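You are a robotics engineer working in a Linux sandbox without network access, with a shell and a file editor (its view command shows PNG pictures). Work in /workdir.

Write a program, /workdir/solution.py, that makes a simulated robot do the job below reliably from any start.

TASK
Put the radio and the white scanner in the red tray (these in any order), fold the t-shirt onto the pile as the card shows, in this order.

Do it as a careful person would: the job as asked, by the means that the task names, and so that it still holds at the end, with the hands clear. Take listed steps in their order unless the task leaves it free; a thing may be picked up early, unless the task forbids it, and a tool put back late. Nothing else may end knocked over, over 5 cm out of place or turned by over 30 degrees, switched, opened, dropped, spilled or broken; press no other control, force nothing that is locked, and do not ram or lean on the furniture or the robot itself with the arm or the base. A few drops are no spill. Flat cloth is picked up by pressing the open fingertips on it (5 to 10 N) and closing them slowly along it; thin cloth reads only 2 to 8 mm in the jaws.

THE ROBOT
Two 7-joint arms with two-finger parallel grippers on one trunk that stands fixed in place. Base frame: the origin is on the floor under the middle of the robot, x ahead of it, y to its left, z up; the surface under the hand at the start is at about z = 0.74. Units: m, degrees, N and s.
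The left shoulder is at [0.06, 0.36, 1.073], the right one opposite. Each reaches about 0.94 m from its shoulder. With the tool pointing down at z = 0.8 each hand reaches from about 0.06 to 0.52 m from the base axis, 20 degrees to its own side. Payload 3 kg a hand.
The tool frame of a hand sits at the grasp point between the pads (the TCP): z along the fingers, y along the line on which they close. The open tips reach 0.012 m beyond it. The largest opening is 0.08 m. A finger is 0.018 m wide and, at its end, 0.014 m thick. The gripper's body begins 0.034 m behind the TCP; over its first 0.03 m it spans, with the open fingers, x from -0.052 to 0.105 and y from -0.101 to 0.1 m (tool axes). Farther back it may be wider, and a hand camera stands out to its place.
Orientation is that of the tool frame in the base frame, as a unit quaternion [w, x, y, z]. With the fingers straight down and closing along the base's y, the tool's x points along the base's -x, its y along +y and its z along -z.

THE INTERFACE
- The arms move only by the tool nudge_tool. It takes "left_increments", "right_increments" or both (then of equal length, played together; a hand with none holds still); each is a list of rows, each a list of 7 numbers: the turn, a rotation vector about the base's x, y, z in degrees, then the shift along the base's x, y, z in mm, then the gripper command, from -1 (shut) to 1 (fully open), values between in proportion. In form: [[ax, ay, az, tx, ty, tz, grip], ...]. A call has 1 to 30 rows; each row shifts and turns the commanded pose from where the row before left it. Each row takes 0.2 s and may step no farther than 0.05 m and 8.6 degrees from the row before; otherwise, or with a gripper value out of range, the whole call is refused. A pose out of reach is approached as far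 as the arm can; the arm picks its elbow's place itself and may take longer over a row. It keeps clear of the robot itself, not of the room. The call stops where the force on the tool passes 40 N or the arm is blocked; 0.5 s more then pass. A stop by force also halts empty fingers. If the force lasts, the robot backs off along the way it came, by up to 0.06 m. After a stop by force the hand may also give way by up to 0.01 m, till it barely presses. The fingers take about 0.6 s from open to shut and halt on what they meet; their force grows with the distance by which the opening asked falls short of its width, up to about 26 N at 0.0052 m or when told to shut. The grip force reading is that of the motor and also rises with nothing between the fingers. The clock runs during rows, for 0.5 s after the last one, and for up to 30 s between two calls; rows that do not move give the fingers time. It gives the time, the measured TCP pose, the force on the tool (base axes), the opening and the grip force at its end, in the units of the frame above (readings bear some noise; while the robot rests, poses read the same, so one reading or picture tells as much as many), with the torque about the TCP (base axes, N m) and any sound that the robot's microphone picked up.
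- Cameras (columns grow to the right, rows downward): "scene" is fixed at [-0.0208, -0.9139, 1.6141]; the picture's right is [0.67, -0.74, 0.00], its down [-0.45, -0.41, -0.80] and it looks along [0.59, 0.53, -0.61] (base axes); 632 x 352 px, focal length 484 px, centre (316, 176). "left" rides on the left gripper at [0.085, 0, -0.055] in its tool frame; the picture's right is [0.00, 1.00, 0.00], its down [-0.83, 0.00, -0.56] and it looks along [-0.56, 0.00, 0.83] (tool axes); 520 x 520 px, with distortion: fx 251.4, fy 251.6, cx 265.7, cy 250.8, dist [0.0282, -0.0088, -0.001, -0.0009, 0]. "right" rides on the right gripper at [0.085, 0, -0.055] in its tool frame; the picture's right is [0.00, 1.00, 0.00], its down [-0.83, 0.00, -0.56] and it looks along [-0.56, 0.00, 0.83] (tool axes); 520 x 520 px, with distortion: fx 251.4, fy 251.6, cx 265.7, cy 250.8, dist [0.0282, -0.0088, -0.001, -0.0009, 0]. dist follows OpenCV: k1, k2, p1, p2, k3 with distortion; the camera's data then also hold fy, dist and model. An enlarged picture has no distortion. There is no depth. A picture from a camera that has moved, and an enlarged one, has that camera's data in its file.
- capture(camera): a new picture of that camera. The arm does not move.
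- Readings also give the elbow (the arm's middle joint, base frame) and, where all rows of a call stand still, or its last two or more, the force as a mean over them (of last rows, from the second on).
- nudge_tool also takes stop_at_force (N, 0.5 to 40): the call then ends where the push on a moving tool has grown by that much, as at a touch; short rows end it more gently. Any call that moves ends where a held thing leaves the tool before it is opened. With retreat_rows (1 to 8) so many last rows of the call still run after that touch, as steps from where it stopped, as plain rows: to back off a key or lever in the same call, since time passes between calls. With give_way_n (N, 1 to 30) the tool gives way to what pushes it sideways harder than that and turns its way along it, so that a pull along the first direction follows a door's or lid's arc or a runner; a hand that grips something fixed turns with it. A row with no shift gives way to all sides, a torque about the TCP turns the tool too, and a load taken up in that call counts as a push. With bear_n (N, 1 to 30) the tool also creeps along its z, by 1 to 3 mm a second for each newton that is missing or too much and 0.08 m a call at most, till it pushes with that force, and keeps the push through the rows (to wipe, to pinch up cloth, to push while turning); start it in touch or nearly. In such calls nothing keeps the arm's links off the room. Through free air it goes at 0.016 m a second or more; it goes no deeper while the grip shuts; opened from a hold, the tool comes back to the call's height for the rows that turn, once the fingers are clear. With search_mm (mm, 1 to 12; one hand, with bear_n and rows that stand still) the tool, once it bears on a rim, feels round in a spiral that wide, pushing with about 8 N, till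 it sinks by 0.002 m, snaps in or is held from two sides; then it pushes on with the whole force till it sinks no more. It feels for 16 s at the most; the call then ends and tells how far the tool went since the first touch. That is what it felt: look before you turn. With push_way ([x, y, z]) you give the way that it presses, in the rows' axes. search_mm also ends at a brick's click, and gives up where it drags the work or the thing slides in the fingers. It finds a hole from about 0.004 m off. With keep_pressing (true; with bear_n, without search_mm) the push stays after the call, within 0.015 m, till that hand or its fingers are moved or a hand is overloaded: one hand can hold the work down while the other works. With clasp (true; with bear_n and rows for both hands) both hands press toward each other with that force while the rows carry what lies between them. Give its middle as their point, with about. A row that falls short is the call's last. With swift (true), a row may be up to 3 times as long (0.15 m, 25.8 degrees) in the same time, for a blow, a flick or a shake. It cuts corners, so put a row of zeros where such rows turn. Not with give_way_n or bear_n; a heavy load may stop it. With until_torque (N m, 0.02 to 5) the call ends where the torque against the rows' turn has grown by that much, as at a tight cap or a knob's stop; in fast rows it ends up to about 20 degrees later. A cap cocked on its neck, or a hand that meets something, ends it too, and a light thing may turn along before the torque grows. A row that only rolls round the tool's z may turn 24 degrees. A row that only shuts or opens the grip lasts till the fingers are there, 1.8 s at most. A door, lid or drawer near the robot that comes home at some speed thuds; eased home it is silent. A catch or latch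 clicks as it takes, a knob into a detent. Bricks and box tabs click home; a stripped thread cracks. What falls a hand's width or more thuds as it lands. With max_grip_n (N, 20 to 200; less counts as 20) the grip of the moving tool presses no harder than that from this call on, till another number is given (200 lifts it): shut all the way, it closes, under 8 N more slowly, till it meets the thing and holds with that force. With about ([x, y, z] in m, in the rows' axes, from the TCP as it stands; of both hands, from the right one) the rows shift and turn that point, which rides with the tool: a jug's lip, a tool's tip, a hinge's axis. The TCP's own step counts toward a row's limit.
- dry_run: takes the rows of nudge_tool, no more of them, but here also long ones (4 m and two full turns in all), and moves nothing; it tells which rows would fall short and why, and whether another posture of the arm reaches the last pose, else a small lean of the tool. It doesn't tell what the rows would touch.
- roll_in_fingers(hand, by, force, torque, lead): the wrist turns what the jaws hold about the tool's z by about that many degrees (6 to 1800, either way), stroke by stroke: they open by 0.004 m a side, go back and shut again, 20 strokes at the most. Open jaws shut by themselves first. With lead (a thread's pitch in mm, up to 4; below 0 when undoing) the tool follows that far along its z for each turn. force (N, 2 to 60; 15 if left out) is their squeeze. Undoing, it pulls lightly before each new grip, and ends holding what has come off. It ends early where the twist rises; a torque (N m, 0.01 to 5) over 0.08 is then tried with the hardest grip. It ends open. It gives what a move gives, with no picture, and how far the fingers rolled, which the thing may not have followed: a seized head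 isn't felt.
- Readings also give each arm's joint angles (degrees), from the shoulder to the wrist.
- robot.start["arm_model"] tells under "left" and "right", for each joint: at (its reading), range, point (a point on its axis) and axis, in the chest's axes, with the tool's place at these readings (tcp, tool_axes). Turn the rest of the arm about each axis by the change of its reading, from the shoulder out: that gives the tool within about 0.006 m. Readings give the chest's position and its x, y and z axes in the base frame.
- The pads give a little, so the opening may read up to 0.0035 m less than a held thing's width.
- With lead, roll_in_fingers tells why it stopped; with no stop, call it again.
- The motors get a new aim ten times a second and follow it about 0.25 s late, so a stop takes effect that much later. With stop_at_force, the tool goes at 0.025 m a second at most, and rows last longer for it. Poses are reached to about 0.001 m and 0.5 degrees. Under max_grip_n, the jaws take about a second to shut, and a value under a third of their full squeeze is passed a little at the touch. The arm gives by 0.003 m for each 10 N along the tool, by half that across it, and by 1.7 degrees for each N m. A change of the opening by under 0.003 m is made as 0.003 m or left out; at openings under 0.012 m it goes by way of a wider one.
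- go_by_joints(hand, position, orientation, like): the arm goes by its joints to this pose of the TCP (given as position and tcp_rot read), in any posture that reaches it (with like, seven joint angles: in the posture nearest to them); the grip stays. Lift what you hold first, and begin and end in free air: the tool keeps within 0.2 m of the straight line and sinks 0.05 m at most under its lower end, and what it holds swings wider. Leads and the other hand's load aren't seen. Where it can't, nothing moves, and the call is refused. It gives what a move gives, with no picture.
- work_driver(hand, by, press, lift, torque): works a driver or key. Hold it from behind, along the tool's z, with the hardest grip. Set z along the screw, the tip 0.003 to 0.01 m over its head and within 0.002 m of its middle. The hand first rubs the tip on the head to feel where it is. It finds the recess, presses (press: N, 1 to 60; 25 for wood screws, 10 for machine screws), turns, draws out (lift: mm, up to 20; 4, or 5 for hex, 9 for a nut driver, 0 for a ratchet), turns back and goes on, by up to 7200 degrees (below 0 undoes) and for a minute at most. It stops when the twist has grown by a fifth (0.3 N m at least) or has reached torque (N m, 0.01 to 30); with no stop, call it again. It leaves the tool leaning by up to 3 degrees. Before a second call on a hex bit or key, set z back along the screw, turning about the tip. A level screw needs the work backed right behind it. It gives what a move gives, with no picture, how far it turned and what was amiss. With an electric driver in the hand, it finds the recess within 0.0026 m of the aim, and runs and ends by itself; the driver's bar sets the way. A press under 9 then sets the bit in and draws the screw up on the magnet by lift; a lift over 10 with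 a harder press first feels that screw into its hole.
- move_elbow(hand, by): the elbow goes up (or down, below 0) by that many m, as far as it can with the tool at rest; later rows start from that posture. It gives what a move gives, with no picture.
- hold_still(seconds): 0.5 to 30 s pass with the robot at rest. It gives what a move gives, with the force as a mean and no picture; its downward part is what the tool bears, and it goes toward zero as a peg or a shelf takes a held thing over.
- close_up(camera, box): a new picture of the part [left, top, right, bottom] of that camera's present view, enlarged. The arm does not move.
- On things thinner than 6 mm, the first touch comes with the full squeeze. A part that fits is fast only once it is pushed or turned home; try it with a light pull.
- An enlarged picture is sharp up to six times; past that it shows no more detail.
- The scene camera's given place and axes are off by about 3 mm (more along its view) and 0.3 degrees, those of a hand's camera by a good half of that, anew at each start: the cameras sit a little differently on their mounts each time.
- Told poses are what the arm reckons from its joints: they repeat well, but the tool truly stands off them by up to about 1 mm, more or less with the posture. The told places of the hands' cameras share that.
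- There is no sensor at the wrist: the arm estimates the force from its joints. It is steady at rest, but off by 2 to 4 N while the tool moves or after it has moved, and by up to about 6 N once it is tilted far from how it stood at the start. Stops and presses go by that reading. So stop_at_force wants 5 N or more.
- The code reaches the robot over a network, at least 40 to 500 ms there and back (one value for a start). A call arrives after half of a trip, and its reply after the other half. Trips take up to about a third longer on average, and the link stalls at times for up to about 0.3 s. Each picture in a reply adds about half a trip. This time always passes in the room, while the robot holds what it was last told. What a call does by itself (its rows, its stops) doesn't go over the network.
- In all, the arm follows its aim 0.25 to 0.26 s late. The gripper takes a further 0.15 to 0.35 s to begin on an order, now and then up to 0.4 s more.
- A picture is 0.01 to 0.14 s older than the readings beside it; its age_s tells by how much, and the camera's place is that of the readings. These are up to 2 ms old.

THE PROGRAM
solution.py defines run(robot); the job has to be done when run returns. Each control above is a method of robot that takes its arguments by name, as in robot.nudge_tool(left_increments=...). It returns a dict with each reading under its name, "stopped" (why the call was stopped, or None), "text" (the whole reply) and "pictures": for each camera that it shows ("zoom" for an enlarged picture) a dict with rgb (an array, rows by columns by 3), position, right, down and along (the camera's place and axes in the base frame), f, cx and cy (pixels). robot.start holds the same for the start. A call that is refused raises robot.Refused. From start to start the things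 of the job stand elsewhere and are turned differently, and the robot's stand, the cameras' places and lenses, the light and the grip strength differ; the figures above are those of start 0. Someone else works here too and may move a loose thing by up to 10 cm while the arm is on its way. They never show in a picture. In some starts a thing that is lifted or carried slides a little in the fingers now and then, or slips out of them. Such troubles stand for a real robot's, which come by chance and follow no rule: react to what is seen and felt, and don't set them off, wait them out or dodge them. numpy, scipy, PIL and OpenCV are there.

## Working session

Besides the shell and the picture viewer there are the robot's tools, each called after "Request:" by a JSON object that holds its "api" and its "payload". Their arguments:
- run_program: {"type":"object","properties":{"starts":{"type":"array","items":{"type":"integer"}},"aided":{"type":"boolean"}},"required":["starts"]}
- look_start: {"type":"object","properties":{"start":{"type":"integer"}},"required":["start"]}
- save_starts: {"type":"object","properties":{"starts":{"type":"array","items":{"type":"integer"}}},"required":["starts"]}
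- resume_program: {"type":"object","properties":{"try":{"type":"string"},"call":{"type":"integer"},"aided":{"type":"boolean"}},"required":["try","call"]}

Start 0 reads:
clock: 0.0
left_position: [0.5382, 0.2961, 1.0297]
left_tcp_rot: [0.0, 0.0, 1.0, 0.0]
left_wrist_force: [0.0, 0.0, 0.0]
left_ft_torque: [0.0, 0.0, 0.0]
left_opening: 0.0801
left_grip_force: 0.1
left_joint angles: [3.9, -8.3, 3.7, 134.6, 0.7, 53.7, 7.1]
left_elbow: [0.0951, 0.352, 1.3979]
right_position: [0.5343, -0.1262, 1.1148]
right_tcp_rot: [0.0, 0.0, 1.0, 0.0]
right_wrist_force: [0.0, 0.0, 0.0]
right_ft_torque: [0.0, 0.0, 0.0]
right_opening: 0.0801
right_grip_force: 0.0
right_joint angles: [21.0, -5.0, 5.1, 117.8, 0.5, 67.2, 25.9]
right_elbow: [0.1081, -0.334, 1.3951]
chest position: [-0.0002, -0.0, 1.073]
chest axes: [[1.0, 0.0004, 0.0], [-0.0004, 1.0, 0.0], [0.0, 0.0, 1.0]]
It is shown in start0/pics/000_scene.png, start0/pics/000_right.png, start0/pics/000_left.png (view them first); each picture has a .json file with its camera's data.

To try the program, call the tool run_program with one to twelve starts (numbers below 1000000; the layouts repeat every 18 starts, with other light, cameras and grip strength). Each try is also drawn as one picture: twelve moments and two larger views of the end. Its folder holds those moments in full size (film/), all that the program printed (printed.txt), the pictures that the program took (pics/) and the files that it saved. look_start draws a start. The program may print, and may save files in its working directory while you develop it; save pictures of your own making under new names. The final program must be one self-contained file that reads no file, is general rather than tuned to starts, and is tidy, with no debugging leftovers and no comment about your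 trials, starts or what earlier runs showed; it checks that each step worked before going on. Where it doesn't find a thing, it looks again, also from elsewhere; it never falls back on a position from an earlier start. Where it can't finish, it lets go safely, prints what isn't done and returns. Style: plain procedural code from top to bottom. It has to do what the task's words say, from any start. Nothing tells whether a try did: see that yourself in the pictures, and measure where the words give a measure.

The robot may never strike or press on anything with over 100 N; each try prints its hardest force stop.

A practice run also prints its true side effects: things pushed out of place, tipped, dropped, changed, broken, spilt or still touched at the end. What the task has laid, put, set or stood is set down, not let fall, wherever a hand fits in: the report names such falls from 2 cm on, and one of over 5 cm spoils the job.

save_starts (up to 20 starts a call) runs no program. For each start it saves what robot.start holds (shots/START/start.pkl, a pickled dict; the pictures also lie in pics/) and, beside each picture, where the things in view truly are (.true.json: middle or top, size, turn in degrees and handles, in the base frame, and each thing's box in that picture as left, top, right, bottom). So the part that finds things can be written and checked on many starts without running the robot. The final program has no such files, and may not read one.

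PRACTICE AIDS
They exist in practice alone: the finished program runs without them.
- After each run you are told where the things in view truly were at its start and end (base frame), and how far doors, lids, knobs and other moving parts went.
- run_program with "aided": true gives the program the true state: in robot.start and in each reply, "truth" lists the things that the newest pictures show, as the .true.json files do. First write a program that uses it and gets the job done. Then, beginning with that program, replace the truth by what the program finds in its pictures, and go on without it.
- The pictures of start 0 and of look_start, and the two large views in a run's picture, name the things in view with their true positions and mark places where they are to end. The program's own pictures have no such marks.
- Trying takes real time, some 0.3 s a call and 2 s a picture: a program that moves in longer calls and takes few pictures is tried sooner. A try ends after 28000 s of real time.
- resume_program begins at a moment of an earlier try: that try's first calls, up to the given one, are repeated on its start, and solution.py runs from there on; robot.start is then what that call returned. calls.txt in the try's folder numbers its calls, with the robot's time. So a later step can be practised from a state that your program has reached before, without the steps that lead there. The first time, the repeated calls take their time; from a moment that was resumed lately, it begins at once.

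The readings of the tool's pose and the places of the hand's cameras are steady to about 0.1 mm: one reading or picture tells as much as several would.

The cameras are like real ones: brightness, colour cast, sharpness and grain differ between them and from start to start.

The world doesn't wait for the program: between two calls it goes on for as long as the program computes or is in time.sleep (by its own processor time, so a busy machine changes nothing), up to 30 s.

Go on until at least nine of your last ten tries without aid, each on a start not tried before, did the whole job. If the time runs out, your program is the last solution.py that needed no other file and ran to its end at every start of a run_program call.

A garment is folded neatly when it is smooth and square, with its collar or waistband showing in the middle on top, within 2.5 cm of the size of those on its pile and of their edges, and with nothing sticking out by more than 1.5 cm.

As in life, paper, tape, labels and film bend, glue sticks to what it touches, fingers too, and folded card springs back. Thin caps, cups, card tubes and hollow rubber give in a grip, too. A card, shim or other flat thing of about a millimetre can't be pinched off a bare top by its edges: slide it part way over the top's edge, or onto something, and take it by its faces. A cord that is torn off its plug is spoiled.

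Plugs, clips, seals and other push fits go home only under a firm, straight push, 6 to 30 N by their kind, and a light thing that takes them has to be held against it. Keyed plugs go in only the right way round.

```bash
cd /workdir; ls -laR . | head -50; cat start0/pics/*.json; nproc; free -g; python3 -c "import cv2, scipy, numpy, sys; print(cv2.__version__, scipy.__version__, numpy.__version__, sys.version)"; pip list 2>/dev/null
```

```text
.:
total 16
drwxr-xr-x  4 agent agent 4096 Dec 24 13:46 .
drwxr-xr-x 22 root  root  4096 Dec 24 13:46 ..
drwxr-xr-x  2 agent agent 4096 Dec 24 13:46 pics
drwxr-xr-x  3 agent agent 4096 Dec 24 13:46 start0

./pics:
total 8
drwxr-xr-x 2 agent agent 4096 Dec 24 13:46 .
drwxr-xr-x 4 agent agent 4096 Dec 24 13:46 ..

./start0:
total 12
drwxr-xr-x 3 agent agent 4096 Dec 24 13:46 .
drwxr-xr-x 4 agent agent 4096 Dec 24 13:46 ..
drwxr-xr-x 2 agent agent 4096 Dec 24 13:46 pics

./start0/pics:
total 1016
drwxr-xr-x 2 agent agent   4096 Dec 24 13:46 .
drwxr-xr-x 3 agent agent   4096 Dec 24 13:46 ..
-rw-r--r-- 1 agent agent    272 Jan  1  1970 000_left.json
-rw-r--r-- 1 agent agent 283222 Jan  1  1970 000_left.png
-rw-r--r-- 1 agent agent    276 Jan  1  1970 000_right.json
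-rw-r--r-- 1 agent agent 373884 Jan  1  1970 000_right.png
-rw-r--r-- 1 agent agent    200 Jan  1  1970 000_scene.json
-rw-r--r-- 1 agent agent 354079 Jan  1  1970 000_scene.png
{"position": [0.4541, 0.2962, 1.0844], "right": [0.0003, 1.0, -0.002], "down": [0.8264, 0.0008, 0.563], "along": [0.563, -0.0018, -0.8264], "f": 251.4, "cx": 265.7, "cy": 250.8, "fy": 251.6, "dist": [0.0282, -0.0088, -0.001, -0.0009, 0], "model": "radial", "age_s": 0.039}{"position": [0.4494, -0.1254, 1.1698], "right": [0.0007, 1.0, -0.0027], "down": [0.8264, 0.0009, 0.5631], "along": [0.5631, -0.0026, -0.8264], "f": 251.4, "cx": 265.7, "cy": 250.8, "fy": 251.6, "dist": [0.0282, -0.0088, -0.001, -0.0009, 0], "model": "radial", "age_s": 0.041}{"position": [-0.0208, -0.9139, 1.6141], "right": [0.6708, -0.7417, 0.0], "down": [-0.4493, -0.4063, -0.7956], "along": [0.5901, 0.5337, -0.6058], "f": 483.6, "cx": 316.0, "cy": 176.0, "age_s": 0.041}2
               total        used        free      shared  buff/cache   available
Mem:               3           0           3           0           0           3
Swap:              0           0           0
4.12.0 1.16.1 2.3.5 3.13.15 (main, Aug  5 2026, 12:25:43) [GCC 15.3.0]
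```

View /workdir/start0/pics/000_scene.png

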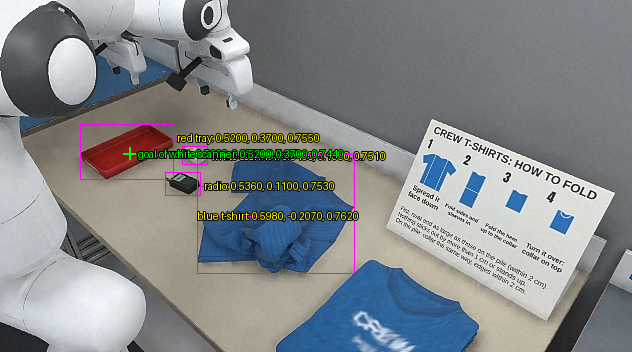

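View /workdir/start0/pics/000_right.png

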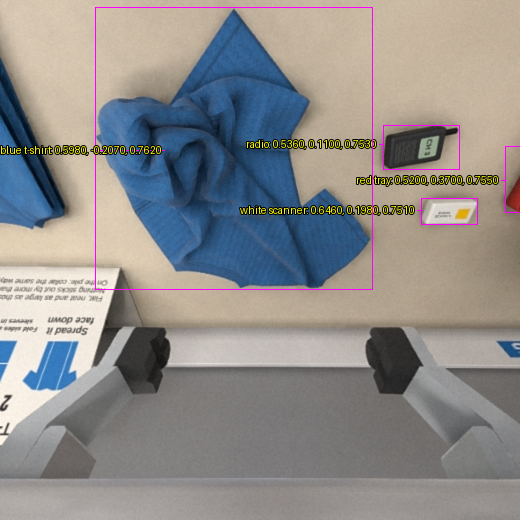

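View /workdir/start0/pics/000_left.png

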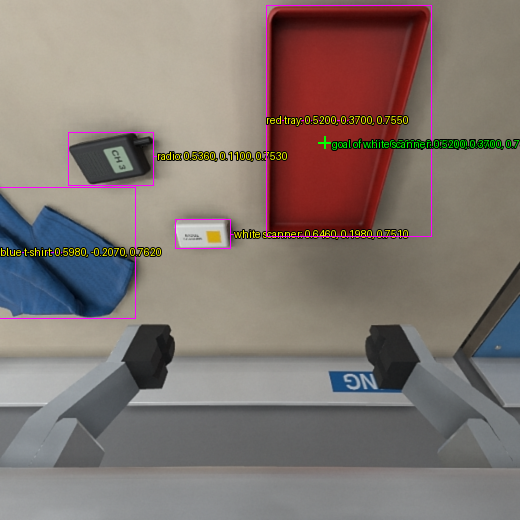

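Request:
{"api": "save_starts", "payload": {"starts": [0,1,2,3,4,5,6,7,8,9,10,11,12,13,14,15,16,17]}}

```text
shots/0: start.pkl, pics/000_scene.true.json, pics/000_right.true.json, pics/000_left.true.json
shots/1: start.pkl, pics/000_scene.true.json, pics/000_right.true.json, pics/000_left.true.json
shots/2: start.pkl, pics/000_scene.true.json, pics/000_right.true.json, pics/000_left.true.json
shots/3: start.pkl, pics/000_scene.true.json, pics/000_right.true.json, pics/000_left.true.json
shots/4: start.pkl, pics/000_scene.true.json, pics/000_right.true.json, pics/000_left.true.json
shots/5: start.pkl, pics/000_scene.true.json, pics/000_right.true.json, pics/000_left.true.json
shots/6: start.pkl, pics/000_scene.true.json, pics/000_right.true.json, pics/000_left.true.json
shots/7: start.pkl, pics/000_scene.true.json, pics/000_right.true.json, pics/000_left.true.json
shots/8: start.pkl, pics/000_scene.true.json, pics/000_right.true.json, pics/000_left.true.json
shots/9: start.pkl, pics/000_scene.true.json, pics/000_right.true.json, pics/000_left.true.json
shots/10: start.pkl, pics/000_scene.true.json, pics/000_right.true.json, pics/000_left.true.json
shots/11: start.pkl, pics/000_scene.true.json, pics/000_right.true.json, pics/000_left.true.json
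shots/12: start.pkl, pics/000_scene.true.json, pics/000_right.true.json, pics/000_left.true.json
shots/13: start.pkl, pics/000_scene.true.json, pics/000_right.true.json, pics/000_left.true.json
shots/14: start.pkl, pics/000_scene.true.json, pics/000_right.true.json, pics/000_left.true.json
shots/15: start.pkl, pics/000_scene.true.json, pics/000_right.true.json, pics/000_left.true.json
shots/16: start.pkl, pics/000_scene.true.json, pics/000_right.true.json, pics/000_left.true.json
shots/17: start.pkl, pics/000_scene.true.json, pics/000_right.true.json, pics/000_left.true.json
```

```bash
cd /workdir; ls shots/0 shots/0/pics; cat shots/0/pics/*.true.json; python3 -c "
import pickle
d=pickle.load(open('shots/0/start.pkl','rb'))
for k,v in d.items():
    if k!='pictures': print(k,repr(v))
for k,v in d['pictures'].items(): print(k,{a:(b if a!='rgb' else b.shape) for a,b in v.items()})
"
mkdir -p tmp; python3 -c "
import cv2, numpy as np
for c in ['scene','right','left']:
    ims=[cv2.imread(f'shots/{i}/pics/000_{c}.png') for i in range(18)]
    for i,im in enumerate(ims): cv2.putText(im,str(i),(5,25),0,0.9,(0,255,255),2)
    if c=='scene':
        for k in range(2):
            cv2.imwrite(f'tmp/all_{c}{k}.png',np.vstack([np.hstack(ims[9*k+3*r:9*k+3*r+3]) for r in range(3)]))
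    else:
        ims=[im[:400] for im in ims]
        for k in range(2):
            cv2.imwrite(f'tmp/all_{c}{k}.png',np.vstack([np.hstack(ims[9*k+3*r:9*k+3*r+3]) for r in range(3)]))
"
```

```text
shots/0:
pics
start.pkl

shots/0/pics:
000_left.json
000_left.png
000_left.true.json
000_right.json
000_right.png
000_right.true.json
000_scene.json
000_scene.png
000_scene.true.json
{"time_s": 0.0, "things": [{"name": "radio", "centre": [0.536, 0.11, 0.753], "size": [0.099, 0.048, 0.026], "yaw": 100.0, "tilt": 0, "foot_top_z": [0.74, 0.766], "box": [68, 132, 153, 185]}, {"name": "red tray", "top": [0.52, 0.37, 0.744], "size": [0.14, 0.23], "yaw": -90.0}, {"name": "white scanner", "centre": [0.646, 0.198, 0.751], "size": [0.076, 0.042, 0.022], "yaw": 91.0, "tilt": 0, "foot_top_z": [0.74, 0.762], "box": [175, 219, 230, 248]}, {"name": "blue t-shirt", "centre": [0.598, -0.207, 0.762], "corners": [[0.381, -0.166, 0.742], [0.523, -0.384, 0.751], [0.829, -0.184, 0.752], [0.706, 0.075, 0.745]], "top_z": 0.852, "own_corners": [[0.565, -0.283, 0.743], [0.381, -0.166, 0.742], [0.73, 0.066, 0.748], [0.513, -0.348, 0.741]], "lies_open": 0.37, "neck": [0.802, -0.24, 0.742], "box": [-6, 187, 135, 318]}, {"name": "red tray", "centre": [0.52, 0.37, 0.755], "size": [0.15, 0.24, 0.03], "yaw": -90.0, "tilt": 0, "foot_top_z": [0.74, 0.77], "box": [266, 5, 431, 236]}]}{"time_s": 0.0, "things": [{"name": "radio", "centre": [0.536, 0.11, 0.753], "size": [0.099, 0.048, 0.026], "yaw": 100.0, "tilt": 0, "foot_top_z": [0.74, 0.766], "box": [383, 125, 459, 169]}, {"name": "red tray", "top": [0.52, 0.37, 0.744], "size": [0.14, 0.23], "yaw": -90.0}, {"name": "white scanner", "centre": [0.646, 0.198, 0.751], "size": [0.076, 0.042, 0.022], "yaw": 91.0, "tilt": 0, "foot_top_z": [0.74, 0.762], "box": [421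, 198, 477, 224]}, {"name": "blue t-shirt", "centre": [0.598, -0.207, 0.762], "corners": [[0.381, -0.166, 0.742], [0.523, -0.384, 0.751], [0.829, -0.184, 0.752], [0.706, 0.075, 0.745]], "top_z": 0.852, "own_corners": [[0.565, -0.283, 0.743], [0.381, -0.166, 0.742], [0.73, 0.066, 0.748], [0.513, -0.348, 0.741]], "lies_open": 0.37, "neck": [0.802, -0.24, 0.742], "box": [95, 7, 372, 289]}, {"name": "red tray", "centre": [0.52, 0.37, 0.755], "size": [0.15, 0.24, 0.03], "yaw": -90.0, "tilt": 0, "foot_top_z": [0.74, 0.77], "box": [505, 146, 537, 212]}]}{"time_s": 0.0, "things": [{"name": "radio", "centre": [0.536, 0.11, 0.753], "size": [0.099, 0.048, 0.026], "yaw": 100.0, "tilt": 0, "foot_top_z": [0.74, 0.766], "box": [165, 172, 200, 195]}, {"name": "red tray", "top": [0.52, 0.37, 0.744], "size": [0.14, 0.23], "yaw": -90.0}, {"name": "white scanner", "centre": [0.646, 0.198, 0.751], "size": [0.076, 0.042, 0.022], "yaw": 91.0, "tilt": 0, "foot_top_z": [0.74, 0.762], "box": [182, 146, 207, 164]}, {"name": "blue t-shirt", "centre": [0.598, -0.207, 0.762], "corners": [[0.381, -0.166, 0.742], [0.523, -0.384, 0.751], [0.829, -0.184, 0.752], [0.706, 0.075, 0.745]], "top_z": 0.852, "own_corners": [[0.565, -0.283, 0.743], [0.381, -0.166, 0.742], [0.73, 0.066, 0.748], [0.513, -0.348, 0.741]], "lies_open": 0.37, "neck": [0.802, -0.24, 0.742], "box": [197, 154, 354, 273]}, {"name": "red tray", "centre": [0.52, 0.37, 0.755], "size": [0.15, 0.24, 0.03], "yaw": -90.0, "tilt": 0, "foot_top_z": [0.74, 0.77], "box": [80, 124, 173, 179]}]}stopped None
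text 'clock: 0.0\nleft_position: [0.5382, 0.2961, 1.0297]\nleft_tcp_rot: [0.0, 0.0, 1.0, 0.0]\nleft_wrist_force: [0.0, 0.0, 0.0]\nleft_ft_torque: [0.0, 0.0, 0.0]\nleft_opening: 0.0801\nleft_grip_force: 0.1\nleft_joint angles: [3.9, -8.3, 3.7, 134.6, 0.7, 53.7, 7.1]\nleft_elbow: [0.0951, 0.352, 1.3979]\nright_position: [0.5343, -0.1262, 1.1148]\nright_tcp_rot: [0.0, 0.0, 1.0, 0.0]\nright_wrist_force: [0.0, 0.0, 0.0]\nright_ft_torque: [0.0, 0.0, 0.0]\nright_opening: 0.0801\nright_grip_force: 0.0\nright_joint angles: [21.0, -5.0, 5.1, 117.8, 0.5, 67.2, 25.9]\nright_elbow: [0.1081, -0.334, 1.3951]\nchest position: [-0.0002, -0.0, 1.073]\nchest axes: [[1.0, 0.0004, 0.0], [-0.0004, 1.0, 0.0], [0.0, 0.0, 1.0]]'
clock 0.0
left_position [0.5382, 0.2961, 1.0297]
left_tcp_rot [0.0, 0.0, 1.0, 0.0]
left_wrist_force [0.0, 0.0, 0.0]
left_ft_torque [0.0, 0.0, 0.0]
left_opening 0.0801
left_grip_force 0.1
left_joint angles [3.9, -8.3, 3.7, 134.6, 0.7, 53.7, 7.1]
left_elbow [0.0951, 0.352, 1.3979]
right_position [0.5343, -0.1262, 1.1148]
right_tcp_rot [0.0, 0.0, 1.0, 0.0]
right_wrist_force [0.0, 0.0, 0.0]
right_ft_torque [0.0, 0.0, 0.0]
right_opening 0.0801
right_grip_force 0.0
right_joint angles [21.0, -5.0, 5.1, 117.8, 0.5, 67.2, 25.9]
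right_elbow [0.1081, -0.334, 1.3951]
chest position [-0.0002, -0.0, 1.073]
chest axes [[1.0, 0.0004, 0.0], [-0.0004, 1.0, 0.0], [0.0, 0.0, 1.0]]
arm_model {'left': {'at': [3.86, -8.28, 3.71, 134.57, 0.67, 53.71, 7.13], 'range': [[-164.0, 164.0], [-99.0, 99.0], [-164.0, 164.0], [6.0, 174.0], [-164.0, 164.0], [-33.0, 179.0], [-209.0, 119.0]], 'point': [[0.06, 0.36, 0.0], [0.06, 0.36, 0.0], [0.0146, 0.3631, 0.3127], [0.0955, 0.3523, 0.3246], [0.4509, 0.3068, 0.1637], [0.4509, 0.3068, 0.1637], [0.5382, 0.2958, 0.0567]], 'axis': [[0.0, 0.0, -1.0], [0.0673, 0.9977, 0.0], [0.1437, -0.0097, -0.9896], [0.1311, 0.9913, 0.0093], [-0.7997, 0.1002, 0.592], [0.1242, 0.9923, -0.0001], [0.0002, 0.0001, 1.0]], 'slides': [False, False, False, False, False, False, False], 'tcp': [0.5382, 0.2958, -0.0433], 'tool_axes': [[-1.0, 0.0001, 0.0002], [0.0001, 1.0, -0.0001], [-0.0002, -0.0001, -1.0]]}, 'right': {'at': [20.98, -5.01, 5.07, 117.83, 0.45, 67.16, 25.89], 'range': [[-164.0, 164.0], [-99.0, 99.0], [-164.0, 164.0], [6.0, 174.0], [-164.0, 164.0], [-33.0, 179.0], [-209.0, 119.0]], 'point': [[0.06, -0.36, 0.0], [0.06, -0.36, 0.0], [0.0342, -0.3699, 0.3148], [0.1081, -0.3337, 0.322], [0.4551, -0.1648, 0.2489], [0.4551, -0.1648, 0.2489], [0.5342, -0.1265, 0.1419]], 'axis': [[0.0, 0.0, 1.0], [-0.3581, 0.9337, 0.0], [-0.0815, -0.0313, 0.9962], [-0.439, 0.8985, -0.0077], [0.8293, 0.4019, -0.3882], [-0.4362, 0.8998, -0.0005], [0.0001, -0.0005, -1.0]], 'slides': [False, False, False, False, False, False, False], 'tcp': [0.5343, -0.1266, 0.0419], 'tool_axes': [[-1.0, 0.0004, -0.0001], [0.0004, 1.0, -0.0005], [0.0001, -0.0005, -1.0]]}}
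scene {'position': array([-0.0208, -0.9139,  1.6141]), 'right': array([ 0.6708, -0.7417,  0.    ]), 'down': array([-0.4493, -0.4063, -0.7956]), 'along': array([ 0.5901,  0.5337, -0.6058]), 'f': 483.6, 'cx': 316.0, 'cy': 176.0, 'age_s': 0.041, 'rgb': (352, 632, 3)}
right {'position': array([ 0.4494, -0.1254,  1.1698]), 'right': array([ 7.0e-04,  1.0e+00, -2.7e-03]), 'down': array([0.8264, 0.0009, 0.5631]), 'along': array([ 0.5631, -0.0026, -0.8264]), 'f': 251.4, 'cx': 265.7, 'cy': 250.8, 'fy': 251.6, 'dist': array([ 0.0282, -0.0088, -0.001 , -0.0009,  0.    ]), 'model': 'radial', 'age_s': 0.041, 'rgb': (520, 520, 3)}
left {'position': array([0.4541, 0.2962, 1.0844]), 'right': array([ 3.e-04,  1.e+00, -2.e-03]), 'down': array([8.264e-01, 8.000e-04, 5.630e-01]), 'along': array([ 0.563 , -0.0018, -0.8264]), 'f': 251.4, 'cx': 265.7, 'cy': 250.8, 'fy': 251.6, 'dist': array([ 0.0282, -0.0088, -0.001 , -0.0009,  0.    ]), 'model': 'radial', 'age_s': 0.039, 'rgb': (520, 520, 3)}
```

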